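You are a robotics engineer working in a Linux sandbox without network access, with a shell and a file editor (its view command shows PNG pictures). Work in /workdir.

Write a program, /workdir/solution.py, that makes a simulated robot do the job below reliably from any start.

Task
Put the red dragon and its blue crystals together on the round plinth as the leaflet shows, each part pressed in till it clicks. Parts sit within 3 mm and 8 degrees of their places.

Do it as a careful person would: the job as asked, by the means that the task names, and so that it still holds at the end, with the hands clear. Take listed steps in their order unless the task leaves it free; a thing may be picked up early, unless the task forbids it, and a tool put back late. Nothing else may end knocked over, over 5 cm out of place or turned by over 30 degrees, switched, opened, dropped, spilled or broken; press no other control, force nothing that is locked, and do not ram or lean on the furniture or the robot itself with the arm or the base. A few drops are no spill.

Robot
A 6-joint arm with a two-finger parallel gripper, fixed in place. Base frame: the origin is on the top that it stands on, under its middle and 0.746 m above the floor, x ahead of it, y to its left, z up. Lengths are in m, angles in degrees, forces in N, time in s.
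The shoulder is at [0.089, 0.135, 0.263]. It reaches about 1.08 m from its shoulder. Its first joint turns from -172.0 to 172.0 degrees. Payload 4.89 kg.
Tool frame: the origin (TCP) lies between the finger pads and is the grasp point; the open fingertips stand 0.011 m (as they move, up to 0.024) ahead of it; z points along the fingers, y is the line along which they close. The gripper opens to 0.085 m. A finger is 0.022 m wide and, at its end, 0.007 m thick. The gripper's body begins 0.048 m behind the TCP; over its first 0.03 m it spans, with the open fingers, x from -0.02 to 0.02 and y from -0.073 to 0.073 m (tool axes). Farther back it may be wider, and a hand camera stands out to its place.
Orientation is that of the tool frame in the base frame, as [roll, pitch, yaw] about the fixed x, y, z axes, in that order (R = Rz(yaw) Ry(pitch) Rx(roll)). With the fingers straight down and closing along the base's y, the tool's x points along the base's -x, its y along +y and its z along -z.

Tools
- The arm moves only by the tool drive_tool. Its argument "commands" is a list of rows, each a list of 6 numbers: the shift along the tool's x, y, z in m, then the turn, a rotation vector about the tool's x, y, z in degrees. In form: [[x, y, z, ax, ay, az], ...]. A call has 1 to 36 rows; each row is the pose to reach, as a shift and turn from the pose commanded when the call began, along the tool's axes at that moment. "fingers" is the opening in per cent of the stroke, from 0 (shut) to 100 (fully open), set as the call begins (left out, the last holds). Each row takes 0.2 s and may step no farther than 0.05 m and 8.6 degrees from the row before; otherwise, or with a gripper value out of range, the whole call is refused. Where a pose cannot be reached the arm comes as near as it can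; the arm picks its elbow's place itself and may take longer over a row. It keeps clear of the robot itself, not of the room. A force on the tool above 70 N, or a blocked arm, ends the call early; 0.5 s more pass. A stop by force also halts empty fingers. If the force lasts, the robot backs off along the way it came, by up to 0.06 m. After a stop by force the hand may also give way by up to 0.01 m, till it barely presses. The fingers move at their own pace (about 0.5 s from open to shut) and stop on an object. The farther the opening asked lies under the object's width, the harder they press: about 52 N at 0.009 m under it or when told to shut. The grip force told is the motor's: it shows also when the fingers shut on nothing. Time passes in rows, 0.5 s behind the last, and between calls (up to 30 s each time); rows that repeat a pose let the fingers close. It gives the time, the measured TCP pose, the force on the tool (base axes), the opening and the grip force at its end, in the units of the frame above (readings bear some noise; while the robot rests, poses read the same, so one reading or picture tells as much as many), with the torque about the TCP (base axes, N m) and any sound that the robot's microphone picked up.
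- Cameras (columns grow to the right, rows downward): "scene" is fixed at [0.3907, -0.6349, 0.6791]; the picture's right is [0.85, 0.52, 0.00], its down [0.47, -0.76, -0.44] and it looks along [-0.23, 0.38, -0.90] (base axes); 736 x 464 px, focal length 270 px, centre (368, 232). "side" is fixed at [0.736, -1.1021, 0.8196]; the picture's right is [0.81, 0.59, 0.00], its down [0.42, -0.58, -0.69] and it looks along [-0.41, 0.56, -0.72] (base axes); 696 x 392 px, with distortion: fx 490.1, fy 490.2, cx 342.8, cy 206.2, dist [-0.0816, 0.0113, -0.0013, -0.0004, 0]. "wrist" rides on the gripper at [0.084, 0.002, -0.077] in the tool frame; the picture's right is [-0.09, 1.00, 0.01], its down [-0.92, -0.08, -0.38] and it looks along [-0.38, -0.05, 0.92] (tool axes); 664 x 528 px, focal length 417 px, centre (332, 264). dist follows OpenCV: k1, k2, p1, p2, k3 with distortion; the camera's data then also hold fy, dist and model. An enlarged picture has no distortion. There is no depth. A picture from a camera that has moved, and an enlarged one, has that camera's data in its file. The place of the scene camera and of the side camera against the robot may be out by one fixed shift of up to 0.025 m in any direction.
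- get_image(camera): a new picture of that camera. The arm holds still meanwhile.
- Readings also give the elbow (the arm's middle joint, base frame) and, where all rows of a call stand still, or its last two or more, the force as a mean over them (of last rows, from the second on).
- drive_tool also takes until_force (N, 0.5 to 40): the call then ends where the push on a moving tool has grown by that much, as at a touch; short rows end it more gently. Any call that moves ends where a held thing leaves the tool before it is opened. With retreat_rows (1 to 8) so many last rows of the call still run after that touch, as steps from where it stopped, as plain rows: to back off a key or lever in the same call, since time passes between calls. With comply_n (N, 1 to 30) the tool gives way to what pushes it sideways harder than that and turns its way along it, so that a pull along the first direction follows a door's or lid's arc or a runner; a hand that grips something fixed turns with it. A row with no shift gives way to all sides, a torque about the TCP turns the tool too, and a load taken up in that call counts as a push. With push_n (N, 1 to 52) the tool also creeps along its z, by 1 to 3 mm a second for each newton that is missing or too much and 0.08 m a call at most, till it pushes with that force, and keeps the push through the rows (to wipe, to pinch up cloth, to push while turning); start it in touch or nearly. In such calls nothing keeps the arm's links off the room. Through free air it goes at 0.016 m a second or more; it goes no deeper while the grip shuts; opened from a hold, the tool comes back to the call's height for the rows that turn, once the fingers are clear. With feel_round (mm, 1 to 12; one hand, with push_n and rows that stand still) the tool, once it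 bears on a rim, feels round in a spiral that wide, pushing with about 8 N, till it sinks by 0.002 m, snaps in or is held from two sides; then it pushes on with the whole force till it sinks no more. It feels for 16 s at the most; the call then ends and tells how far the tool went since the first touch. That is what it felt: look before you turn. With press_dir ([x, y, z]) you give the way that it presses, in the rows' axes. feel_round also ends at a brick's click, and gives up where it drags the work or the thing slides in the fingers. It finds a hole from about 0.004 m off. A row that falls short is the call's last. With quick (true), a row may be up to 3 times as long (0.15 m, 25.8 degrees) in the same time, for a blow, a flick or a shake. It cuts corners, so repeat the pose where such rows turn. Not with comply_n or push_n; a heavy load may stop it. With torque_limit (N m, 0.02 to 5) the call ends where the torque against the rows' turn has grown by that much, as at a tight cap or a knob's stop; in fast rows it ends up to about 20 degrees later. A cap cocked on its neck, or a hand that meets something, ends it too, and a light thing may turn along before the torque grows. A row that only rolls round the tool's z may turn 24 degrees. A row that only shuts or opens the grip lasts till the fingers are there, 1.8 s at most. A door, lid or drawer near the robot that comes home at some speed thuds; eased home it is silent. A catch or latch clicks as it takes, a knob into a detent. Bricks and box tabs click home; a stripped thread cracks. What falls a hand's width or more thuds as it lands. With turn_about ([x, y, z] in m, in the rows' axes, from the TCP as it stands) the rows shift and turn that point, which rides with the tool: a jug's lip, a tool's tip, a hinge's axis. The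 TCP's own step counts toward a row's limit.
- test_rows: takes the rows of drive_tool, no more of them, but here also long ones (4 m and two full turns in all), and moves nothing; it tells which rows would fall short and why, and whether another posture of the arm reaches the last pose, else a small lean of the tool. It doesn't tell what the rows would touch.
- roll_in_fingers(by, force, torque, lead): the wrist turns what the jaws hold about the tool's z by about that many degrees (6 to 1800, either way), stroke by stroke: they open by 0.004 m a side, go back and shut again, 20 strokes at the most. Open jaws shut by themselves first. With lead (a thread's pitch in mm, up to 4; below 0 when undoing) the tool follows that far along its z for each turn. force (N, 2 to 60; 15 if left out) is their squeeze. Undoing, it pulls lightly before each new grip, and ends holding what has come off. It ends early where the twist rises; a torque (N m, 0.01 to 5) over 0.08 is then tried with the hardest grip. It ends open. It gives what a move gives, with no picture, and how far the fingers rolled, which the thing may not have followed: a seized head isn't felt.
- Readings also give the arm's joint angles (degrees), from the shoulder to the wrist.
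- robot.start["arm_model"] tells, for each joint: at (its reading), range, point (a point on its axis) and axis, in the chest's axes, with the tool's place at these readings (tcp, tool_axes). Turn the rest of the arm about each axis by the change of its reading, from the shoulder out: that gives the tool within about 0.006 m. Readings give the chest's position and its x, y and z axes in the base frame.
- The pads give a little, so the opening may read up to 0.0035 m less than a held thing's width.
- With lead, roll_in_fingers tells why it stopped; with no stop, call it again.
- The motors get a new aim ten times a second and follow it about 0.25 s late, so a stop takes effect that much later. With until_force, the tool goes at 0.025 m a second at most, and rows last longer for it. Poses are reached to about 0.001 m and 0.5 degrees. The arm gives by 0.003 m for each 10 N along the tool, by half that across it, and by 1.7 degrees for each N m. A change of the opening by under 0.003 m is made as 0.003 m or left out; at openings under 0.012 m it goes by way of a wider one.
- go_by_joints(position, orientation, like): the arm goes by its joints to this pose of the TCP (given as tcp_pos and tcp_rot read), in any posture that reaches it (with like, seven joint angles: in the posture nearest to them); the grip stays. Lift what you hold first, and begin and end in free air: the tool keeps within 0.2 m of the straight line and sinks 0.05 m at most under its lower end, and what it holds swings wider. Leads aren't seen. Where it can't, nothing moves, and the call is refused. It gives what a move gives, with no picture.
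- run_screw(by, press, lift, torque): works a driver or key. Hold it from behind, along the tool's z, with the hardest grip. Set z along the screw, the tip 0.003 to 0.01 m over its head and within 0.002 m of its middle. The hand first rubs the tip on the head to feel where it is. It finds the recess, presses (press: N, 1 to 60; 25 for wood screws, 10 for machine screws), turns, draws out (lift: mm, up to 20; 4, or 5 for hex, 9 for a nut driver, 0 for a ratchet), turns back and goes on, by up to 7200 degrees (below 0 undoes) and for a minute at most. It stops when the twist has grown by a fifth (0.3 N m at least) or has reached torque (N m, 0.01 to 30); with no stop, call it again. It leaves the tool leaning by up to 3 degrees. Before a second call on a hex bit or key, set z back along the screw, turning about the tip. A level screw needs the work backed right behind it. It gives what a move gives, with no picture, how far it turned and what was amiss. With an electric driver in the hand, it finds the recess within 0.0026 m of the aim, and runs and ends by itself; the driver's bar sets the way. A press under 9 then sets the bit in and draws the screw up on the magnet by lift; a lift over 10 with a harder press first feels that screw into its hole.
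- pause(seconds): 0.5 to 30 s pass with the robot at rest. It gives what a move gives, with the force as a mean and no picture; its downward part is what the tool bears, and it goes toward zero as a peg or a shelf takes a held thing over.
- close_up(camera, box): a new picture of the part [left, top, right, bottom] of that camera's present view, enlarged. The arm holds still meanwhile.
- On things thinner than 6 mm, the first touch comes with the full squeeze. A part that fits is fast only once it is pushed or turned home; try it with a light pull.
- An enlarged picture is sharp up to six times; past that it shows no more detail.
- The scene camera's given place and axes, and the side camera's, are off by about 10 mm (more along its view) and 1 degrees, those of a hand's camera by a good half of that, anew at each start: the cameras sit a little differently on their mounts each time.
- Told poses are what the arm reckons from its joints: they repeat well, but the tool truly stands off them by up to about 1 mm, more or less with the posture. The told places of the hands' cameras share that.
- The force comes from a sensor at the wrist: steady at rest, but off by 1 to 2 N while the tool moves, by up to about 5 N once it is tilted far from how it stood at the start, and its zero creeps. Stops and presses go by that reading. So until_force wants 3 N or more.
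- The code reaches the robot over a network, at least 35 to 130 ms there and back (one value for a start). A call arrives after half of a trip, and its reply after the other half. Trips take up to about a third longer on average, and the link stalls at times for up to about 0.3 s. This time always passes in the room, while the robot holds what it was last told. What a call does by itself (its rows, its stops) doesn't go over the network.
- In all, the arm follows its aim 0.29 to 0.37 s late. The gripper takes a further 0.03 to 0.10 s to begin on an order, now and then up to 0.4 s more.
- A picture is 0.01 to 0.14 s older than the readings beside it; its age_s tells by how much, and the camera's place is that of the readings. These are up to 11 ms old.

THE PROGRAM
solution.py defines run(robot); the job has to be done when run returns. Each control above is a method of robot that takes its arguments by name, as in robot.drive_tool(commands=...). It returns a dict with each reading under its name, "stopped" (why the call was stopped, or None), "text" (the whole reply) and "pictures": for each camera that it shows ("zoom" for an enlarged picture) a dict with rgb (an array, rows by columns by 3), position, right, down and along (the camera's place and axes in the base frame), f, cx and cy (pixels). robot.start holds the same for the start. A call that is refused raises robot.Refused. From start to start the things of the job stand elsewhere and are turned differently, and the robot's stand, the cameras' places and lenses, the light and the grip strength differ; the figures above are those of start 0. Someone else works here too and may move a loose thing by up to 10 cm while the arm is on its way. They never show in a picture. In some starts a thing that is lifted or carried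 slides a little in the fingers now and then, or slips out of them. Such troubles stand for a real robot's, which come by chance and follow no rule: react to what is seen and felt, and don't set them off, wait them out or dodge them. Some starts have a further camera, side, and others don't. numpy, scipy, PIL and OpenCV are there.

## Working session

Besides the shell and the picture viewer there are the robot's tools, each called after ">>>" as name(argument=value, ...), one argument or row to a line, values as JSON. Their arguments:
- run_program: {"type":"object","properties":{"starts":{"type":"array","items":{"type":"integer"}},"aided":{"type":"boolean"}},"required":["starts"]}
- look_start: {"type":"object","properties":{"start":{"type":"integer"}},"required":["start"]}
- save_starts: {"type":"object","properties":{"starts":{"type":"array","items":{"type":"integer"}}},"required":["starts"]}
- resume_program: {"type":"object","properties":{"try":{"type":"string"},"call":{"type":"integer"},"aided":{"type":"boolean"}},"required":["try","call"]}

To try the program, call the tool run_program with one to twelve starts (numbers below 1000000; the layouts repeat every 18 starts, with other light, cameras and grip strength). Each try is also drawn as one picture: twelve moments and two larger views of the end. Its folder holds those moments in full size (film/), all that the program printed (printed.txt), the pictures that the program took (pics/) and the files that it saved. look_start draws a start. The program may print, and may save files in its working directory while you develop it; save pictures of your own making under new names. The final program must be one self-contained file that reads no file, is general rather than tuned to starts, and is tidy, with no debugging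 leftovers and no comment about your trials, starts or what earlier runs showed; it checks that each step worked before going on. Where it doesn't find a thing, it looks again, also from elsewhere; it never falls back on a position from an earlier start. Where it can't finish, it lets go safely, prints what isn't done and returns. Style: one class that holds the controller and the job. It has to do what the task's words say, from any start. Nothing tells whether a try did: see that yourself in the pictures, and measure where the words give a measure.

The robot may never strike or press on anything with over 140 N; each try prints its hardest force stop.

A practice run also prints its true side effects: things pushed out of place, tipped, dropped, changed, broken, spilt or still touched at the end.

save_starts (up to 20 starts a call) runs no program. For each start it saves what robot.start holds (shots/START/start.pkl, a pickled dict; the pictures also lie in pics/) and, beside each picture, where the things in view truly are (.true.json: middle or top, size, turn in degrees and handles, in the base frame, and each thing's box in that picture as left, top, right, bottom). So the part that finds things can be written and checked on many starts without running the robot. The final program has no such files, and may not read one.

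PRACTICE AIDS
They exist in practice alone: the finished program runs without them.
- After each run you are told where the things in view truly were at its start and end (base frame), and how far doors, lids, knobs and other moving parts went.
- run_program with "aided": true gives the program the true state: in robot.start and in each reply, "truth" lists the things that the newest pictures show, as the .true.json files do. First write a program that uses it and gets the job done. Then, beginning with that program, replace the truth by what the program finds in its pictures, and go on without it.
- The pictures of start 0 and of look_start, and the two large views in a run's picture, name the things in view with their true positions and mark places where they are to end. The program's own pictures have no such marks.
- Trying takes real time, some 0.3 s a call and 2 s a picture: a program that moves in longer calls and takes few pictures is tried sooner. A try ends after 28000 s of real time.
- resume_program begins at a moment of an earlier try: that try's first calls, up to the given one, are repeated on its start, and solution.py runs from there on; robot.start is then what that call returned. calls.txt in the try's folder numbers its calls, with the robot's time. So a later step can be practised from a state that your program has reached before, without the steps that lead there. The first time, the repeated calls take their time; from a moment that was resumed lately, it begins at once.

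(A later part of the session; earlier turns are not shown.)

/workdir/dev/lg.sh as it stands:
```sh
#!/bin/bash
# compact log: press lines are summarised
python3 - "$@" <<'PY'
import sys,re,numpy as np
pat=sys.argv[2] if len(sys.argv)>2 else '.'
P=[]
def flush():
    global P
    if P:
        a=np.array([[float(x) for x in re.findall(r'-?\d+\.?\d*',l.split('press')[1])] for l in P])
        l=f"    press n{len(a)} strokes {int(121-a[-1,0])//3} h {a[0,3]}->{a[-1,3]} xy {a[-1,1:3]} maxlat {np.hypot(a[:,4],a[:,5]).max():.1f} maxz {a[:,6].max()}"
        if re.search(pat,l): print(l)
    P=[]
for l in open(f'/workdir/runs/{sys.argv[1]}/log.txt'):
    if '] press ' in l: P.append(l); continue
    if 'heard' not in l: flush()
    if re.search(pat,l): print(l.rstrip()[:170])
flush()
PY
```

```bash
cd /workdir && dev/lg.sh 041_start85 | sed -n 221,330p; cat dev/st.py; cd dev && python3 st.py tail 30 | tail -70
```

```text
[1128s p141] gripped 20.8 20.92 [1.4 0.2 5.1]
[1130s p142] in hand 0.83 [-0.3 0.2 -0.1] [ 1.3 -1.4 -0.4] gap 20.8
[1130s p142] stopped [0.2464, -0.5215, 0.1861] [-174.4, -6.2, 52.4] [0.9, -0.2, -0.2] [0.02, 0.15, 0.0] stopped in row 7: the held thing left the tool; the commanded pose
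[1133s p142] SETBACK the tail slipped out of the fingers
[1136s p142] TRUE dragon tail [ 0.169 -0.393 0.055] -> [ 0.342 -0.444 0.02 ] -15.0 84
[1149s p146] try tail 0.78 [ 0.334 -0.458 0.01 ] 117 0.05 0.04
[1158s p148] locate tail 0.8 [0. 0.206] up [ 0.96 -0.25 0.09]
[1158s p148] plan tail 15.78 ['plinth', 'plinth'] () False
[1166s p148] grasp 28 z [-0.64 -0.12 -0.76] tilt 49.0
[1166s p149] pregrasp 0.82 [-0.2 0. 0. ]
[1170s p149] gripped 8.7 10.2 [1.7 0.1 1.3]
[1172s p150] in hand 0.74 [ 4.1 0.4 -4.7] [5.3 3.7 5.6] gap 8.7
[1182s p150] carried to plinth 5.16 up [-0. 0. 1.] tilt 37.0
[1184s p151] in hand 0.77 [-0.8 0.4 -0.5] [1.4 1.9 0.5] gap 8.7
[1184s p151] aim 0.79 [-0.1 0.3 0. ] 0.03
    press n8 strokes 0 h 1.2->-0.0 xy [-0.5  1.3] maxlat 1.7 maxz 8.3
[1200s p152] in hand 0.79 [ 0.6 -1.3 1.6] [-1.1 0.6 0.7] gap 8.7
[1200s p152] in hole [0.1 0. 1.9] [-1.4 0.5 0.3]
[1208s p152] TRUE dragon tail [ 0.342 -0.444 0.02 ] -> [ 0.202 -0.673 0.114] 164.0 0
[1208s p153] plinth check 0.84 doubted []
[1216s p155] locate tail 0.79 [0.001 1.896] up [0.01 0. 1. ]
[1216s p155] plinth after 0.73 [ 0.1 0.1 -0. ]
[1216s p155] SEATED tail 2 [ 0.1 -0.3 1.1] [ 0.2 -0.4 0.7]
[1216s p155] plan tail 1.4 ['plinth'] () False
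[1225s p155] grasp 2 z [-0.06 -0.25 -0.97] tilt 15.0
[1225s p156] pregrasp 0.87 [-0.6 -0.2 0.1]
[1229s p156] gripped 21.7 20.92 [ 2.5 -2. 0. ]
    press n16 strokes 0 h 1.1->0.9 xy [0.7 0.2] maxlat 4.0 maxz 48.3
[1255s p157] plinth check 0.85 doubted []
[1263s p159] locate tail 0.77 [0.001 3.258] up [0.01 0. 1. ]
[1263s p159] plinth after 0.83 [ 0. -0.5 0. ]
[1263s p159] SEATED tail 2 [ 0.1 -0.3 1.5] [ 0.1 -0.4 -2. ]
[1263s p159] plan tail 2.33 ['plinth'] () False
[1270s p159] grasp 3 z [-0.03 -0.01 -1. ] tilt 1.0
[1270s p160] pregrasp 0.76 [-0.3 0.6 -0.1]
[1274s p160] gripped 21.1 20.92 [-0.6 -0.2 2. ]
    press n18 strokes 0 h 1.4->0.7 xy [ 0.8 -0.7] maxlat 4.4 maxz 49.8
[1302s p160] TRUE dragon tail [ 0.202 -0.673 0.114] -> [ 0.205 -0.676 0.114] 170.0 0
[1302s p161] plinth check 0.83 doubted []
[1311s p163] locate tail 0.8 [0.001 8.748] up [0.01 0. 1. ]
[1311s p163] plinth after 0.75 [ 0.1 0.6 -0.1]
[1311s p163] SEATED tail 2 [ 0.1 -0.2 0.8] [ 0.3 -0.5 6.7]
[1311s p163] plan crystal 5.24 ['plinth'] () False
[1328s p163] grasp 3 z [-0. 0. -1.] tilt 0.0
[1328s p164] pregrasp 0.96 [-0.1 -0.1 -0.1]
[1332s p164] gripped 21.7 21.43 [2.1 1.9 0.8]
    press n15 strokes 0 h -0.1->-0.4 xy [-0.1  0.3] maxlat 3.6 maxz 50.0
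[1354s p164] plan body 0.53 ['plinth'] () False
[1363s p164] grasp 0 z [ 0. 0.26 -0.97] tilt 15.0
[1363s p165] pregrasp 0.81 [-0.1 0.2 0.1]
[1368s p165] gripped 43.7 47.45 [0. 1.8 0.9]
    press n17 strokes 0 h 0.1->-0.8 xy [-0.1  1.8] maxlat 3.3 maxz 49.0
[1391s p165] === checkpoint right wing call 955
[1395s p166] plinth check 0.72 doubted []
[1403s p168] locate right wing 0.82 [0. 0.042] up [ 0.04 -0.01 1. ]
[1403s p168] plan right wing 0.3 ['plinth'] () False
[1411s p168] grasp 0 z [-0. 0. -1.] tilt 2.0
[1411s p169] pregrasp 0.87 [-0. -0.1 0.1]
[1415s p169] gripped 13.9 13.27 [1.3 0. 0.2]
[1417s p170] in hand 0.58 [-0.5 0.3 -0.2] [-0.1 0.6 -0.3] gap 13.9
[1427s p170] carried to plinth 0.17 up [-0. 0. 1.] tilt 1.0
[1428s p171] in hand 0.59 [-1. 0.5 -0.1] [ 0.2 1.7 -0.2] gap 13.6
[1428s p171] aim 0.67 [-0. -0. 0.2] -0.09
[1442s p171] heard: snap [-2.5, -0.1, 16.4]
    press n12 strokes 0 h 7.6->-1.1 xy [-0.3  0.3] maxlat 3.5 maxz 16.6
[1456s p171] TRUE dragon wing [ 0.107 -0.356 0.068] -> [ 0.3 -0.632 0.138] 163.0 0
[1460s p173] locate right wing 0.67 [0.001 1.07 ] up [ 0.01 -0.01 1. ]
[1460s p173] plinth after 0.65 [ 0.2 -0.5 0. ]
[1460s p173] SEATED right wing 4 [ 0.4 0.3 -0.1] [-0.3 -0.6 -0.8]
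[1460s p173] === checkpoint left wing call 1007
[1465s p174] plinth check 0.74 doubted []
[1474s p176] locate left wing 0.8 [0. 0.187] up [-0.04 -0.01 1. ]
[1474s p176] plan left wing 1.27 ['plinth'] () False
[1483s p176] grasp 0 z [ 0.26 0. -0.97] tilt 13.0
[1483s p177] pregrasp 0.81 [-0.3 0.1 0.4]
[1487s p177] gripped 13.9 13.27 [ 1.2 -1.2 -0.5]
[1489s p178] in hand 0.9 [ 0.2 -0.2 0.5] [-1.1 -0.4 0. ] gap 13.9
[1497s p178] carried to plinth 0.15 up [-0. 0. 1.] tilt 14.0
[1498s p179] in hand 0.9 [ 0. 0.5 -0. ] [ 0.3 -0. -0.2] gap 13.9
[1498s p179] aim 0.59 [-0.2 0.3 0.1] -0.11
[1510s p179] heard: snap [0.4, 2.6, 27.4]
    press n9 strokes 0 h 2.1->0.7 xy [ 0.3 -0.2] maxlat 3.2 maxz 28.2
[1523s p179] TRUE dragon wing [ 0.3 -0.632 0.138] -> [ 0.169 -0.598 0.138] 167.0 0
[1528s p181] locate left wing 0.72 [0.001 0.835] up [-0.01 -0.01 1. ]
[1528s p181] plinth after 0.64 [-0. 0.1 0. ]
[1528s p181] SEATED left wing 5 [-0.3 0.1 0.2] [-0.5 0.8 0. ]
[1528s p181] === checkpoint neck call 1056
[1531s p182] plinth check 0.72 doubted []
[1539s p184] locate neck 0.92 [0. 0.326] up [-0.99 0.16 -0.03]
[1539s p184] plan neck 13.03 ['right rack', 'plinth'] () False
[1539s p184] no route [-102. 27. 132. 187. 94. -38.] [-121. 50. 129. 215. 52. 129.]
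[1555s p184] grasp 3 z [ 0.87 0.14 -0.48] tilt 35.0
[1555s p185] pregrasp 0.93 [-0.1 0.1 0. ]
[1559s p185] gripped 22.3 20.72 [ 2.5 -0.1 0.9]
[1562s p186] in hand 0.86 [0.1 1.6 0.5] [ 1.2 0.5 -1.9] gap 22.3
[1562s p186] no route [-112. 42. 123. 193. 68. -49.] [-99. 68. 49. 85. 34. 70.]
[1572s p186] carried to table 15.98 up [-0.99 -0.08 -0.09] tilt 34.0
[1573s p187] in hand 0.87 [-0. 0.3 0.2] [ 0.1 0. -0.5] gap 22.3
    press n5 strokes 0 h 0.5->0.5 xy [ 0.3 -0.8] maxlat 3.4 maxz -0.1
[1588s p187] TRUE dragon neck [ 0.052 -0.633 0.008] -> [ 0.158 -0.895 0.007] 3.0 95
[1596s p190] locate neck 0.91 [0.001 0.677] up [-0.99 -0.07 -0.09]
[1596s p190] plan neck 16.05 ['left rack', 'plinth'] () False
[1609s p190] grasp 1 z [ 0.97 0. -0.26] tilt 21.0
[1609s p191] pregrasp 0.9 [0.2 0.1 0.1]
[1614s p191] gripped 20.5 19.9 [ 2.2 -0.6 1. ]
[1617s p192] in hand 0.89 [-1. -6.9 -2.2] [-10.4 0.1 1.5] gap 20.5
[1619s p192] carried to table 16.23 up [-0.99 -0.08 -0.09] tilt 20.0
[1621s p193] in hand 0.89 [ 0.3 0.3 -0.2] [0.1 0.1 0.2] gap 20.5
    press n5 strokes 0 h 0.1->-0.1 xy [0.4 0.2] maxlat 2.9 maxz 0.3
[1636s p194] plinth check 0.68 doubted []
from devjob import *
import re
# per grasp: part hold depth aside ... outcome
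rows=[]
for f in sorted(glob.glob('/workdir/runs/*/log.txt')):
    run=f.split('/')[-2]
    if int(run[:3])<int(sys.argv[2]) : continue
    L=open(f).read().split('\n')
    idx=[i for i,l in enumerate(L) if re.search(r'\] grasp \d',l)]
    for a,b in zip(idx,idx[1:]+[len(L)]):
        seg=L[a:b]
        m=re.match(r'\[(\d+)s p(\d+)\] grasp (\d+) .* tilt ([\d.]+)',seg[0]); 
        if not m: continue
        n=int(m[2]); hold=int(m[3])
        name=[re.search(r'plan (.*?) [\d.inf]+ ',l)[1] for l in L[:a] if '] plan ' in l][-1]
        if sys.argv[1] not in name: continue
        end=[i for i,l in enumerate(seg) if 'plinth check' in l or '] locate' in l or ' try ' in l or '] plan' in l]
        seg2=seg[:end[0]] if end else seg
        d=a_=np.nan
        try:
            st=pickle.load(open(f'/workdir/runs/{run}/views/{n+2:03d}.pkl','rb'))['state']
            g=st['held'].grasp if st['held'] else None
            if g is None and int(run[:3])>=36:
                st=pickle.load(open(f'/workdir/runs/{run}/views/{n+1:03d}.pkl','rb'))['state']; G=grasps_of(name,st['scale']); k=st['failures'][name][-1]; g=Record(pose=G.pose[k],width=G.width[k])
            p=moved(inverse(g.pose),np.multiply(HOLDS[name][hold][0],st['scale']*MM)); d=(fingertip(g.width)-p[2])/MM; a_=abs(p[0])/MM
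        except Exception as e: pass
        out=[]
        for l in seg2:
            if 'gripped' in l: out.append('g%+.1f'%(float(l.split()[3])-float(l.split()[4])))
            if 'in hand' in l:
                x=[float(v) for v in re.findall(r'-?\d+\.?\d*',l.split('in hand')[1])]; out.append('t%d'%length(np.array(x[4:7])))
            if 'carried to' in l: out.append('>'+l.split('carried to ')[1].split()[0][:2]+l.split()[-1][:-2])
            if 'SETBACK' in l: out.append('!'+l.split('SETBACK')[1][-22:])
            if 'heard' in l: out.append(l.split('heard: ')[1].split(' [')[0])
            if 'limit' in l: out.append('FORCE')
            if '] press' in l:
                x=[float(v) for v in re.findall(r'-?\d+\.?\d*',l.split('press')[1])]
                s='s%dh%.0f'%((121-x[0])//3,x[3])
                if out and re.match(r's\d',out[-1]): out[-1]=s
                else: out.append(s)
        rows.append((hold,f'{name[:5]} {run[:3]}_{run[9:]:3} hold {hold:2} d{d:4.1f} a{a_:2.0f} tilt {m[4][:-2]:2} '+' '.join(out)))
for r in sorted(rows): print(r[1][:170])
tail 037_65  hold 20 d 1.1 a 7 tilt 17 g+0.3 t0 >pl84 t0 s0h1 t0
tail 037_66  hold 20 d 7.7 a14 tilt 13 g+0.2 t4 >ta14 t0 s0h-0
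tail 037_66  hold 20 d 7.7 a14 tilt 13 g+0.2 t4 >ta14 t0 s0h0
tail 037_66  hold 20 d 7.7 a14 tilt 13 g+0.2 t4 >ta15 t0 s0h1
tail 037_66  hold 20 d 7.7 a14 tilt 13 g+0.2 t4 >ta15 t1 s0h-0
tail 037_66  hold 20 d 7.7 a14 tilt 13 g+0.2 t5 >ta14 t0 s0h1
tail 037_66  hold 20 d 7.7 a14 tilt 13 g+0.2 t5 >ta15 t0 s0h-0
tail 037_66  hold 20 d 7.7 a14 tilt 13 g+0.2 t5 >ta15 t0 s0h-0
tail 037_66  hold 20 d 7.7 a14 tilt 13 g+0.2 t5 >ta15 t0 s0h-0
tail 037_66  hold 20 d 7.7 a14 tilt 13 g+0.2 t5 >ta15 t0 s0h-0
tail 037_66  hold 20 d 7.7 a14 tilt 13 g+0.2 t5 >ta16 t0 s0h-0
tail 037_66  hold 20 d 7.7 a14 tilt 13 g+0.2 t5 >ta16 t0 s0h0
tail 037_66  hold 20 d 7.7 a14 tilt 13 g+0.2 t6 >ta17 t0 s0h1
tail 037_66  hold 20 d 7.7 a14 tilt 13 g+0.7 t6 >ta15 t1 s0h0
tail 037_66  hold 20 d 7.7 a14 tilt 13 g-0.0 t5 >ta16 t0 s0h-0
tail 037_66  hold 20 d 7.7 a14 tilt 13 g-0.0 t5 >ta17 t0 s0h0
tail 037_69  hold 20 d 6.4 a14 tilt 2  g-0.2 t7 >pl89 t0 s0h1 t0
tail 037_56  hold 23 d 3.2 a 3 tilt 9  g+0.6 t0 >le76 t0 s13h2 t1
tail 037_68  hold 23 d 4.1 a15 tilt 16 g-0.9 t23 >ta27 t0 s0h-1
tail 037_68  hold 23 d 5.0 a 6 tilt 16 g-0.9 !ped out of the fingers
tail 030_10  hold 25 d 4.5 a13 tilt 14 g+1.2 t1 thud !ped out of the fingers
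tail 041_72  hold 26 d 9.0 a 0 tilt 48 g-0.8 t3 >le47 t1 s0h1 t7 t0 >le43 t0 s3h5 t7 t0 !ped out of the fingers
tail 041_77  hold 26 d 9.0 a 0 tilt 49 g-0.8 t23 >le48 t0 s0h-0 t7 t0 >ri43 t0 s0h2 t5 t3 >ri40 t0 s18h2 t2
tail 041_84  hold 26 d 9.0 a 0 tilt 48 g-0.3 t1 >le75 t1 s0h-5 t13 t0 >le64 t0 s0h-1 t8 t0 >le57 t0 s0h1 t7 t1 >pl50 t0 s0h0 t1
tail 041_85  hold 26 d13.0 a 0 tilt 47 g-0.3 t12 >ta49 t1 s0h0
tail 041_85  hold 26 d13.0 a 0 tilt 49 g-0.3 t0 !ped out of the fingers
tail 041_85  hold 26 d13.0 a 0 tilt 49 g-0.3 t0 >pl47 t0 s0h-5 t4
tail 041_89  hold 26 d 9.0 a 0 tilt 47 g-0.5 t6 >le62 t1 s0h-2 t9 t0 >pl54 t0 s0h-2 t4
tail 041_72  hold 27 d 9.0 a 0 tilt 50 g-1.2 t3 >le39 t1 t0 >le39 t0 s7h6 t2 >le37 t0 s4h7 t1 >ri36 t0 s38h3 t7 t0 >le33 t5 t0 >le36 t0 s31h2 t4 t0 >ri32 t7 !idn't go int
tail 041_72  hold 27 d 9.0 a 0 tilt 52 g-1.2 t1 >le52 t0 s0h-1 t6 t0 >ri47 t2 s0h5 t3 t0 >le44 t0 s18h3 t1
tail 041_85  hold 27 d 4.4 a 0 tilt 52 g-1.8 t1 !ped out of the fingers
tail 041_85  hold 27 d 5.5 a 0 tilt 56 g-1.5 t0 >ta56 t0 s0h-0
tail 041_85  hold 27 d 9.0 a 0 tilt 52 g-0.9 t0 ! the tail in this grip
tail 041_88  hold 27 d 7.0 a 4 tilt 52 g-1.4 t1 >pl51 t0 s0h0 t1
tail 041_81  hold 28 d 7.0 a 4 tilt 53 g-0.7 t10 >pl40 t0 s0h-1 t1
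tail 041_85  hold 28 d 5.0 a 6 tilt 49 g-1.5 t8 >pl37 t2 s0h-0 t1
tail 037_57  hold 35 d-7.3 a 8 tilt 55 g-0.5 t0 >pl34 t0 s0h0 t1
tail 037_54  hold 36 d-5.8 a 7 tilt 51 g-0.5 t3 >le39 t0 s25h2 t1
tail 037_55  hold 36 d-8.0 a 6 tilt 51 g-0.7 t14 >pl37 t1 s2h1 t1
tail 037_67  hold 36 d-11.4 a 2 tilt 52 g-1.0 t0 >pl52 t0 s0h-0 t2
tail 037_68  hold 36 d-8.4 a15 tilt 53 g-1.0 t31 >pl23 t23 t0 >pl25 t0 s0h1 t1
tail 041_81  hold 39 d 5.0 a 6 tilt 55 g-7.7 !t get hold of the tail
tail 041_84  hold 39 d 3.0 a 4 tilt 40 g-7.5 !t get hold of the tail
tail 037_57  hold 43 d nan anan tilt 21 g+0.0 t20 >ta2 t1 s0h0
tail 037_68  hold 43 d nan anan tilt 31 g-0.3 t0 >ta21 t5 t0 >ta25 t0 s0h0
tail 036_17  hold 45 d nan anan tilt 52 g+0.3 t3 >pl45 t0 s1h0
tail 036_9   hold 45 d nan anan tilt 52 g+0.4 t7 >pl42 t0 s0h-0
tail 030_10  hold 46 d nan anan tilt 43 g+3.2 t4 thud !ped out of the fingers
tail 030_9   hold 46 d nan anan tilt 37 g+2.2 t1 >pl59 t3 s0h1
tail 036_14  hold 46 d nan anan tilt 43 g+0.4 t2 >le69 t35 t0 >ri55 t0 s0h2
tail 030_0   hold 47 d nan anan tilt 27 g+0.5 t46 >le57 !ped out of the fingers
tail 030_10  hold 47 d nan anan tilt 26 g+3.5 t3 >pl79 t0 s0h1
tail 030_11  hold 47 d nan anan tilt 22 g+2.5 t3 >pl66 t4 t0 >pl64 t0 s0h1
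tail 037_65  hold 47 d nan anan tilt 28 g-0.2 t1 >ta69 t1 s0h-0
tail 037_55  hold 48 d nan anan tilt 38 g+0.0 t1 >ta17 t2 s0h0
tail 037_65  hold 48 d nan anan tilt 21 g-0.2 t0 >ta67 t0 s0h-0
tail 037_66  hold 48 d nan anan tilt 39 g+0.1 t1 >ta15 t0 s0h1
tail 030_0   hold 50 d nan anan tilt 26 g+2.8 t3 >le76 t0 s4h-5
tail 030_11  hold 50 d nan anan tilt 12 g+3.1 t4 >ta35 t0 s0h0
tail 030_12  hold 50 d nan anan tilt 27 g+2.8 t2 >ta29 t6 t1 >ta34 t0 s0h-0
tail 030_13  hold 50 d nan anan tilt 27 g+4.0 t36 >le75 t7 t0 >le70 t0 s20h2
tail 036_13  hold 50 d nan anan tilt 26 g+2.3 t0 >le75 t3 s20h2 thud, thud, thud
tail 036_17  hold 50 d nan anan tilt 26 g+1.8 t3 >le75 t9 t0 >le77 t0 s0h-5
tail 036_15  hold 51 d nan anan tilt 41 g+1.0 t2 thud !ped out of the fingers thud ! the tail wasn't found ! the tail wasn't found ! the tail wasn't found ! the tail wasn
tail 030_9   hold 52 d nan anan tilt 62 g+2.2 t3 >ri20 t0 s0h-4
tail 030_0   hold 53 d nan anan tilt 50 g+1.7 t4 >ri39 t0 s40h4
tail 030_12  hold 53 d nan anan tilt 51 g+1.6 t3 >pl39 t0 s0h0
tail 030_13  hold 53 d nan anan tilt 51 g+1.4 t5 >pl38 t0 s0h1
tail 036_16  hold 53 d nan anan tilt 52 g-0.4 t1 >pl52 t0 s0h0
tail 030_11  hold 54 d nan anan tilt 24 g-0.1 t4 >ta69 t0 s0h2
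```

```bash
cd /workdir && grep -E "p156\]|p160\]" runs/041_start85/log.txt | cut -c1-120; cd dev; python3 st.py tail 30 | grep -E "hold  [0-4] "
```

```text
[1225s p156] pregrasp 0.87 [-0.6 -0.2 0.1]
[1229s p156] gripped 21.7 20.92 [ 2.5 -2. 0. ]
[1229s p156] press 121 [0.6 0.1 1.1] [0. 0. 0.]
[1230s p156] press 121 [0.6 0.2 1.1] [ 2.2 -2.5 4.8]
[1231s p156] press 121 [0.7 0.2 1.1] [ 0. -0.9 6.7]
[1232s p156] press 121 [0.6 0.2 1.1] [ 0.5 -2.4 11.3]
[1233s p156] press 121 [0.7 0.1 1.1] [ 0.6 -2.9 13.9]
[1234s p156] press 121 [0.6 0.1 1.1] [ 0.5 0.2 15. ]
[1234s p156] press 121 [0.7 0.2 1. ] [ 0.8 -1.2 19.9]
[1235s p156] press 121 [0.7 0.2 1. ] [ 0.8 -2.2 22.5]
[1236s p156] press 121 [0.7 0.2 1. ] [ 1.6 -3.7 27.4]
[1237s p156] press 121 [0.7 0.2 1. ] [-0.8 -2.2 29. ]
[1238s p156] press 121 [0.7 0.2 1. ] [-0.9 -3.5 33.5]
[1239s p156] press 121 [0.7 0.2 1. ] [ 1.2 -2.1 35.7]
[1240s p156] press 121 [0.7 0.2 1. ] [-1.1 -1.1 39.7]
[1241s p156] press 121 [0.7 0.2 0.9] [-1. -1.9 41.5]
[1242s p156] press 121 [0.7 0.2 0.9] [ 1.3 -0.9 46.3]
[1243s p156] press 121 [0.7 0.2 0.9] [ 1.2 -2. 48.3]
[1270s p160] pregrasp 0.76 [-0.3 0.6 -0.1]
[1274s p160] gripped 21.1 20.92 [-0.6 -0.2 2. ]
[1274s p160] press 121 [ 0.6 -0.8 1.4] [0. 0. 0.]
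[1275s p160] press 121 [ 0.6 -0.7 1.3] [-0. -1.1 2.7]
[1276s p160] press 121 [ 0.6 -0.7 1.3] [ 2.1 -0.3 5.1]
[1277s p160] press 121 [ 0.6 -0.7 1.2] [ 1.3 -4.2 9.6]
[1278s p160] press 121 [ 0.5 -0.7 1.2] [ 0.7 -0.7 10.6]
[1279s p160] press 121 [ 0.5 -0.7 1.1] [ 1.2 -2.5 14.9]
[1280s p160] press 121 [ 0.5 -0.7 1.1] [ 1.6 -3.6 17.3]
[1280s p160] press 121 [ 0.6 -0.8 1. ] [-0.5 -2.4 21. ]
[1281s p160] press 121 [ 0.6 -0.7 1. ] [ 1.2 -0.8 23. ]
[1282s p160] press 121 [ 0.6 -0.7 1. ] [-0.5 0.2 26.7]
[1283s p160] press 121 [ 0.6 -0.7 0.9] [-0.1 -0.3 29. ]
[1284s p160] press 121 [ 0.8 -0.6 0.8] [ 0.1 -2. 33.6]
[1285s p160] press 121 [ 0.8 -0.6 0.8] [ 0.2 -2.9 35.9]
[1286s p160] press 121 [ 0.7 -0.7 0.8] [ 0.7 -3.1 38. ]
[1287s p160] press 121 [ 0.7 -0.6 0.7] [ 0.6 -1.2 41.2]
[1288s p160] press 121 [ 0.7 -0.7 0.7] [ 0.8 -1.6 43.4]
[1289s p160] press 121 [ 0.7 -0.7 0.7] [ 1.2 -3. 48. ]
[1290s p160] press 121 [ 0.8 -0.7 0.7] [-0.6 -2. 49.8]
[1302s p160] TRUE dragon tail [ 0.202 -0.673 0.114] -> [ 0.205 -0.676 0.114] 170.0 0
tail 030_0   hold  0 d 9.0 a 0 tilt 6  g+0.3 t1 >pl44 t0 s1h-1 snap s1h-2
tail 030_0   hold  0 d 9.0 a 0 tilt 6  g+0.3 t1 >pl44 t4 t0 ! the tail in this grip
tail 030_10  hold  0 d nan anan tilt 15 g+0.4 s0h1 snap s0h-0
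tail 030_11  hold  0 d nan anan tilt 14 g+0.2 s0h-0 snap s0h-2
tail 030_12  hold  0 d nan anan tilt 15 g+0.5 s0h1 snap s0h-0
tail 030_13  hold  0 d nan anan tilt 15 g+0.2 s0h1 snap s0h-0
tail 030_9   hold  0 d nan anan tilt 14 g+0.2 s0h1 snap s0h-2
tail 036_14  hold  0 d 7.0 a 4 tilt 3  g-0.0 t0 >pl0 t4 t0 >pl2 t0 s0h1 snap s0h-0
tail 036_16  hold  0 d10.0 a 7 tilt 15 g+0.4 s0h1 snap s0h-0
tail 036_17  hold  0 d 7.0 a 4 tilt 15 g+0.5 s0h1 snap s0h-2
tail 036_9   hold  0 d10.0 a 7 tilt 15 g+0.3 s0h-3 snap s0h-4 pop snap
tail 037_54  hold  0 d 5.5 a 0 tilt 1  g-0.2 t1 >pl1 t1 s1h1 snap s1h-0
tail 037_55  hold  0 d 9.0 a 0 tilt 1  g+0.2 s0h0 snap s0h-0
tail 037_56  hold  0 d 6.8 a 0 tilt 2  g+0.4 t1 >pl1 t0 s0h0 snap s0h-1
tail 037_57  hold  0 d 9.0 a 0 tilt 15 g+0.4 s0h0 snap s0h-1
tail 037_58  hold  0 d 9.0 a 0 tilt 45 g+0.2 s0h1 snap s0h-0
tail 037_62  hold  0 d13.0 a 0 tilt 45 g+0.5 s0h0 snap s0h-1
tail 037_64  hold  0 d 9.0 a 0 tilt 15 g+0.3 s0h1 snap s0h-0
tail 037_65  hold  0 d 9.0 a 0 tilt 1  g+0.1 s0h1 snap s0h0
tail 037_67  hold  0 d13.0 a 0 tilt 15 g+0.3 s0h0 snap s0h-0
tail 037_68  hold  0 d 9.0 a 0 tilt 0  g+0.3 s0h0 snap s0h-1
tail 037_69  hold  0 d 9.0 a 0 tilt 15 g+0.5 s0h1 snap s0h-0
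tail 041_72  hold  0 d 7.0 a 4 tilt 2  g-0.0 t1 >pl1 t0 s0h0 snap s0h-1
tail 041_77  hold  0 d 6.8 a 0 tilt 2  g+0.1 t2 >pl3 t2 s2h1 snap s2h-0
tail 041_78  hold  0 d 9.0 a 0 tilt 15 g+0.0 s0h1 snap s0h-0
tail 041_79  hold  0 d 6.8 a 0 tilt 2  g-0.2 t0 >pl0 t0 s0h1 snap s0h-0
tail 041_81  hold  0 d13.0 a 0 tilt 15 g+0.3 s0h1 snap s0h-0
tail 041_84  hold  0 d13.0 a 0 tilt 15 g+0.5 s0h1 snap s0h-0
tail 041_85  hold  0 d 6.8 a 0 tilt 1  g-0.1 t1 !ped out of the fingers
tail 041_87  hold  0 d 9.0 a 0 tilt 15 g+0.4 s0h0 snap s0h-1
tail 041_88  hold  0 d 9.0 a 0 tilt 15 g+0.3 s0h-0 snap s0h-2
tail 041_89  hold  0 d 9.0 a 0 tilt 15 g+0.3 s0h1 snap s0h-0
tail 041_85  hold  2 d 9.0 a 0 tilt 15 g+0.8 s0h1
tail 041_85  hold  3 d 9.0 a 0 tilt 1  g+0.2 s0h1
tail 030_9   hold  4 d 7.0 a 4 tilt 36 g-0.6 t13 >ta41 t0 s0h-0
tail 030_9   hold  4 d 7.0 a 4 tilt 37 g-0.6 t11 >ta11 t1 s0h-1
tail 030_9   hold  4 d 7.0 a 4 tilt 37 g-0.6 t12 >ta42 t4 t1 >ta38 t0 s0h-0
tail 030_9   hold  4 d 7.0 a 4 tilt 37 g-0.6 t12 >ta43 t0 s0h-1
tail 030_9   hold  4 d 7.0 a 4 tilt 39 g-0.6 t19 >ta50 t1 s0h-0
tail 036_9   hold  4 d 9.0 a 0 tilt 40 g-20.9 !t get hold of the tail
```

```bash
cd /workdir && cat src/b_shapes.py; cat dev/t15.py
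```

```text
# ---------------------------------------------------------------- the kit, in mm at full size

# A solid is a kind, a colour, the sides (x or -x) that it stands on, and cross-sections: x, y, z and half widths.
NOTHING, RED, GREY, IVORY, YELLOW, BLUE, SKIN, HOLE, BLACK, WOOD, VAGUE = range(11)
ONE, BOTH = (1,), (1, -1)
WINGS, RACKS = ("right wing", "left wing"), ("right rack", "left rack")
WING = [
    ("block", GREY, ONE, [[0, 0, -10.5, 2.1, 2.1], [0, 0, -8.9, 3.7, 3.7], [0, 0, 0, 3.7, 3.7]]),
    ("stack", RED, ONE, [[0, 0, 0, 8.3], [0.7, 0, 11.1, 7.4]]),
    ("tube", RED, ONE, [[0.2, 0.1, 7, 6.9], [4.1, 0.9, 37, 6.1], [11, -0.1, 66, 5.8]]),
    ("ball", RED, ONE, [[11.9, -0.4, 69.7, 6.4, 6.3, 6.5]]),
    ("cone", IVORY, ONE, [[12.6, 0.6, 71, 3.1], [9.7, -2.8, 82.3, 0.2]]),
    ("tube", RED, ONE, [[11.9, -0.4, 69.7, 3.3], [38.4, 1.8, 88.9, 2.3], [65.7, 4.1, 103.7, 1.1]]),
    ("tube", RED, ONE, [[11.9, -0.4, 69.7, 3.3], [58.8, 4.8, 73.8, 2.3], [109.5, 10.7, 73, 1.2]]),
    ("tube", RED, ONE, [[11.9, -0.4, 69.7, 3.2], [58, 6.9, 51.4, 2.2], [101.9, 14, 29, 1.1]]),
    ("tube", RED, ONE, [[11.9, -0.4, 69.7, 3.3], [34, 4.6, 42.5, 2.2], [56.3, 9.8, 9.6, 1.1]]),
    ("sheet", SKIN, ONE, [[11.9, -0.4, 69.7], [65.7, 4.1, 103.7], [69.4, 5, 92], [82, 7.2, 81.5], [109.5, 10.7, 73],
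                          [95, 10, 60.5], [92, 11, 48], [96, 12.6, 37.5], [101.9, 14, 29], [81.8, 11.4, 29.8],
                          [67.5, 9.8, 26], [59.3, 9.5, 17.5], [56.3, 9.8, 9.6], [42.9, 7.4, 16.6], [29.2, 5.1, 19.8],
                          [18, 3.5, 19], [4, 1.8, 11]]),
]
SOLIDS = {
    "left wing": WING,
    "right wing": [(kind, colour, (-1,), rows) for kind, colour, _, rows in WING],
    "plinth": [
        ("disc", BLACK, ONE, [[0, 0, 0, 89], [0, 0, 1.5, 89], [0, 0, 11.9, 87], [0, 0, 18.3, 87]]),
        ("block", GREY, ONE, [[0, 0, 18.3, 52.3, 65], [0, 0, 27.5, 52.3, 65]]),
        ("block", HOLE, ONE, [[0, 8.4, 27, 30, 44.6], [0, 8.4, 27.52, 30, 44.6]]),
        ("block", HOLE, ONE, [[37.7, -51.3, 27, 11.1, 11.1], [37.7, -51.3, 27.52, 11.1, 11.1]]),
        ("block", VAGUE, BOTH, [[60, 0, 18.3, 11.5, 55], [58, 0, 29, 10, 53]]),
        ("block", VAGUE, ONE, [[0, 71, 18.3, 38, 8], [0, 71, 25.5, 36, 6]]),
        ("block", VAGUE, ONE, [[0, -71, 18.3, 38, 8], [0, -71, 25.5, 36, 6]]),
    ],
    "crystal": [
        ("block", GREY, ONE, [[0, 0, 0, 8.9, 8.9], [0, 0, 1.6, 10.5, 10.5], [0, 0, 16.3, 10.5, 10.5],
                              [0, 0, 17.9, 8.9, 8.9]]),
        ("cone", BLUE, ONE, [[0, 0, 17, 5.6], [0, 0, 44.2, 5.6], [0, 0, 50.3, 0.1]]),
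        ("cone", BLUE, BOTH, [[5.1, 0, 17, 3.5], [7.4, 0, 29.7, 3.5], [8, 0, 35.5, 0.1]]),
        ("cone", BLUE, ONE, [[0, 5.1, 17, 3.5], [0, 7.4, 29.7, 3.5], [0, 8, 35.5, 0.1]]),
        ("cone", BLUE, ONE, [[0, -5.1, 17, 3.5], [0, -7.4, 29.7, 3.5], [0, -8, 35.5, 0.1]]),
    ],
    "body": [
        ("block", GREY, ONE, [[0, 0, 0, 27.6, 42.4], [0, 0, 1.6, 29.2, 44], [0, 0, 9.5, 29.2, 44]]),
        ("tube", RED, ONE, [[0, -48.1, 50.3, 5.8, 6.6], [0, -38, 49.7, 15.9, 15.2], [0, -20, 48.1, 20.4, 20.6],
                            [0, 2, 45.5, 18, 18], [0, 24, 43, 17.1, 17.2], [0, 40, 41.1, 12.1, 12.9],
                            [0, 49.2, 40, 6.2, 6.1]]),
        ("stack", RED, ONE, [[0, -31.3, 50, 15.1], [0, -31.4, 75.6, 11.9]]),
        ("stack", RED, BOTH, [[6.4, -2.4, 46, 11], [14.7, -2.1, 58, 9.5], [14.7, -2.1, 71.4, 8.4]]),
        ("stack", RED, ONE, [[0, 36.6, 43, 11.6], [0, 35.5, 60.9, 10.4]]),
        ("block", HOLE, ONE, [[0, -31.4, 75.1, 3.9, 3.9], [0, -31.4, 75.62, 3.9, 3.9]]),
        ("block", HOLE, BOTH, [[14.7, -2.1, 70.9, 3.9, 3.9], [14.7, -2.1, 71.42, 3.9, 3.9]]),
        ("block", HOLE, ONE, [[0, 35.5, 60.4, 3.9, 3.9], [0, 35.5, 60.92, 3.9, 3.9]]),
        ("tube", RED, BOTH, [[14.6, -23.1, 43.9, 9.4], [20.4, -17.9, 34.2, 7.4], [22.5, -20, 21.9, 5.7],
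                             [19.9, -28.4, 11.7, 4.8]]),
        ("tube", RED, BOTH, [[13.6, 29.1, 37.8, 10.5], [19.8, 15.7, 32, 8.5], [21.9, 17.5, 21.4, 6.5],
                             [21.1, 28.7, 12.2, 4.2]]),
        ("ball", RED, BOTH, [[19.9, -31.3, 12.7, 6.2, 7.6, 3.8]]),
        ("ball", RED, BOTH, [[21, 25.6, 12.6, 6, 7.6, 3.6]]),
        ("cone", IVORY, ONE, [[0, 11.3, 59.1, 2.6], [0, 14.8, 67.7, 0.2]]),
        ("cone", IVORY, ONE, [[0, 18.1, 58, 3.1], [0, 22.2, 67.6, 0.2]]),
        ("ball", YELLOW, ONE, [[0, -43.9, 45.1, 10.3, 7.3, 4.7]]),
        ("ball", YELLOW, ONE, [[0, -39.3, 38.6, 9, 5.6, 4]]),
        ("ball", YELLOW, ONE, [[0, -28.5, 32.8, 10.3, 7, 4.4]]),
        ("ball", YELLOW, ONE, [[0, -5.3, 30.1, 10, 6.6, 3.7]]),
        ("ball", YELLOW, ONE, [[0, 6.2, 30.4, 9.9, 6.4, 4.1]]),
    ],
    "tail": [
        ("block", GREY, ONE, [[0, 0, -10.5, 2.1, 2.1], [0, 0, -8.9, 3.7, 3.7], [0, 0, 0, 3.7, 3.7]]),
        ("stack", RED, ONE, [[0, 0, 0, 10.5], [0.2, 3.3, 14.7, 9.9]]),
        ("tube", RED, ONE, [[0, 0.9, 11.6, 9], [0.5, 8.1, 19.6, 8.6], [1, 20.9, 23.3, 7.8], [3.5, 35.6, 23.1, 6.8],
                            [9.6, 49.1, 23.6, 5.8], [21.9, 61.8, 30.1, 4.6], [35.3, 66.3, 45.8, 3.3],
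                            [38, 61.9, 59.3, 2.2]]),
        ("cone", IVORY, ONE, [[37, 61.8, 56.1, 0.5, 0.5], [38.2, 61.6, 61.9, 6.7, 2], [38.7, 58.7, 74.8, 0.1, 0.1]]),
        ("cone", IVORY, ONE, [[0.6, 8.3, 26.4, 2.1], [1, 10, 32.6, 0.3]]),
        ("cone", IVORY, ONE, [[0.7, 18, 29, 2.1], [1.5, 19.6, 35.2, 0.3]]),
        ("cone", IVORY, ONE, [[2.1, 28.9, 28.8, 2.1], [2.5, 30.4, 34.9, 0.3]]),
        ("cone", IVORY, ONE, [[4.9, 39.7, 27.4, 2.1], [5.5, 41.4, 33.9, 0.3]]),
        ("cone", IVORY, ONE, [[10.2, 49.5, 27.2, 2.1], [10.8, 51.6, 34.1, 0.3]]),
    ],
    "neck": [
        ("block", GREY, ONE, [[0, 0, -10.5, 2.1, 2.1], [0, 0, -8.9, 3.7, 3.7], [0, 0, 0, 3.7, 3.7]]),
        ("stack", RED, ONE, [[0, 0, 0, 12], [0, -1, 11.6, 11.3], [0, -4.6, 23.1, 10.5], [0, -8.2, 34.7, 9.9],
                             [0, -8.4, 46.2, 9.4]]),
        ("block", HOLE, ONE, [[0, -8.4, 45.7, 3.9, 3.9], [0, -8.4, 46.22, 3.9, 3.9]]),
        ("ball", YELLOW, ONE, [[0, -9, 14.6, 6.9, 4.7, 5.2]]),
        ("ball", YELLOW, ONE, [[0, -11.7, 23.2, 6.9, 4.7, 5.2]]),
        ("ball", YELLOW, ONE, [[0, -14.4, 31.5, 6.9, 4.7, 5.2]]),
        ("ball", YELLOW, ONE, [[0, -15.3, 39.8, 6.9, 4.7, 5.2]]),
        ("cone", IVORY, ONE, [[0, 9.3, 6.5, 1.8], [0, 13.9, 9, 0.2]]),
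        ("cone", IVORY, ONE, [[0, 8.5, 15.5, 1.8], [0, 12.7, 17.3, 0.2]]),
        ("cone", IVORY, ONE, [[0, 5.6, 23.7, 1.8], [0, 10.2, 25.7, 0.2]]),
        ("cone", IVORY, ONE, [[0, 2.5, 31.8, 1.8], [0, 6.3, 32.9, 0.2]]),
        ("cone", IVORY, ONE, [[0, 0.7, 39.5, 1.8], [0, 6.5, 42.5, 0.2]]),
    ],
    "head": [
        ("block", GREY, ONE, [[0, 0, -10.5, 2.1, 2.1], [0, 0, -8.9, 3.7, 3.7], [0, 0, 0, 3.7, 3.7]]),
        ("stack", RED, ONE, [[0, 0, 0, 9.4], [0, -0.7, 10, 10.4]]),
        ("ball", RED, ONE, [[0, -4.2, 14.6, 12.5, 15.6, 11.6]]),
        ("tube", RED, ONE, [[0, -8, 15.5, 9.9, 10.5], [0, -25, 15.9, 7.6, 7.6], [0, -44, 13.7, 5.4, 5.2]]),
        ("ball", RED, ONE, [[0, -42.9, 14.7, 5.8, 4, 4.6]]),
        ("tube", YELLOW, ONE, [[0, -7, 9.3, 6.7, 6.9], [0, -22, 6.3, 5, 5], [0, -38.9, 3.8, 2.9, 2.9]]),
        ("tube", IVORY, BOTH, [[6.3, 1, 22, 3.7], [9.5, 11.5, 28.2, 2.6], [10.5, 20, 39.9, 0.4]]),
        ("cone", IVORY, BOTH, [[9.4, 4.2, 12.6, 2.2], [12.8, 11.8, 13.8, 0.2]]),
        ("ball", YELLOW, BOTH, [[9.1, -14.7, 19.4, 2.5, 2.4, 2.4]]),
        ("ball", RED, BOTH, [[7.8, -13.7, 22.4, 3, 5, 1.7]]),
        ("cone", IVORY, BOTH, [[3.7, -41.9, 11.1, 1.3], [4.5, -41.9, 6.6, 0.2]]),
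        ("cone", IVORY, BOTH, [[3.7, -37.7, 11.7, 1.4], [4.4, -37.7, 6.6, 0.2]]),
        ("cone", IVORY, BOTH, [[4.2, -31.4, 10.9, 1.1], [4.2, -31.5, 6.8, 0.2]]),
        ("cone", IVORY, BOTH, [[4, -25.2, 12, 1.3], [4.5, -25.2, 7.2, 0.2]]),
    ],
}

# A rack's origin is on the table under its wing; its other holes are free to stand a part in.
RACK_TOP, RACK_ENDS = 24.7, {"right rack": 23, "left rack": 33.3}
RACK_HOLES = {"right rack": (-179,), "left rack": (-89.5, -179)}
for rack in RACKS:
    SOLIDS[rack] = [("block", WOOD, ONE, [[0, -89.5, z, 18, 89.5 + RACK_ENDS[rack]] for z in (0, RACK_TOP)])] + [
        ("block", HOLE, ONE, [[0, y, RACK_TOP + z, 3.9, 3.9] for z in (-0.5, 0.02)]) for y in RACK_HOLES[rack]]
SOLIDS["leaflet"] = [("block", IVORY, ONE, [[0, 0, 0, 212, 97], [0, 95, 268, 212, 2]])]
POLE = (-100, -160)
SOLIDS["stand"] = [("block", BLACK, ONE, [[6, -32, 0, 146, 183], [6, -32, 100, 146, 183]]),
                   ("disc", BLACK, ONE, [[*POLE, 100, 45], [*POLE, 130, 30], [*POLE, 300, 30]]),
                   ("disc", BLACK, ONE, [[60, 0, 100, 80], [60, 0, 340, 70]])]

# The leaflet's steps, with each part's place on the plinth; every part sits with the plinth's axes.
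SEATS = {"crystal": (37.7, -51.3, 20.7), "body": (0, 8.4, 20.7), "tail": (0, 43.9, 81.6),
         "right wing": (-14.65, 6.3, 92.1), "left wing": (14.65, 6.3, 92.1), "neck": (0, -23, 96.3),
         "head": (0, -31.4, 142.5)}
from devjob import *
# usage: folder scale n n ...   (n negative: no overlay)
f=sys.argv[1]; ims=[]
for n in map(int,sys.argv[3:]):
    v=loadview(f,abs(n)); d=offline(v.state)
    things={k:T for k,T in d.poses.items() if k!='stand'}
    if d.held: things[d.held.name]=v.tool@inverse(d.held.grip)
    if n>0 and things: ims.append(overlay(v,[(joined([d.model(k).mesh for k in things],list(things.values())),np.eye(4))]))
    else: ims.append(v.rgb.clip(0,255).astype(np.uint8))
mont(ims,min(len(ims),3 if len(ims)!=4 else 2),'/workdir/v/a.png',float(sys.argv[2]))
```

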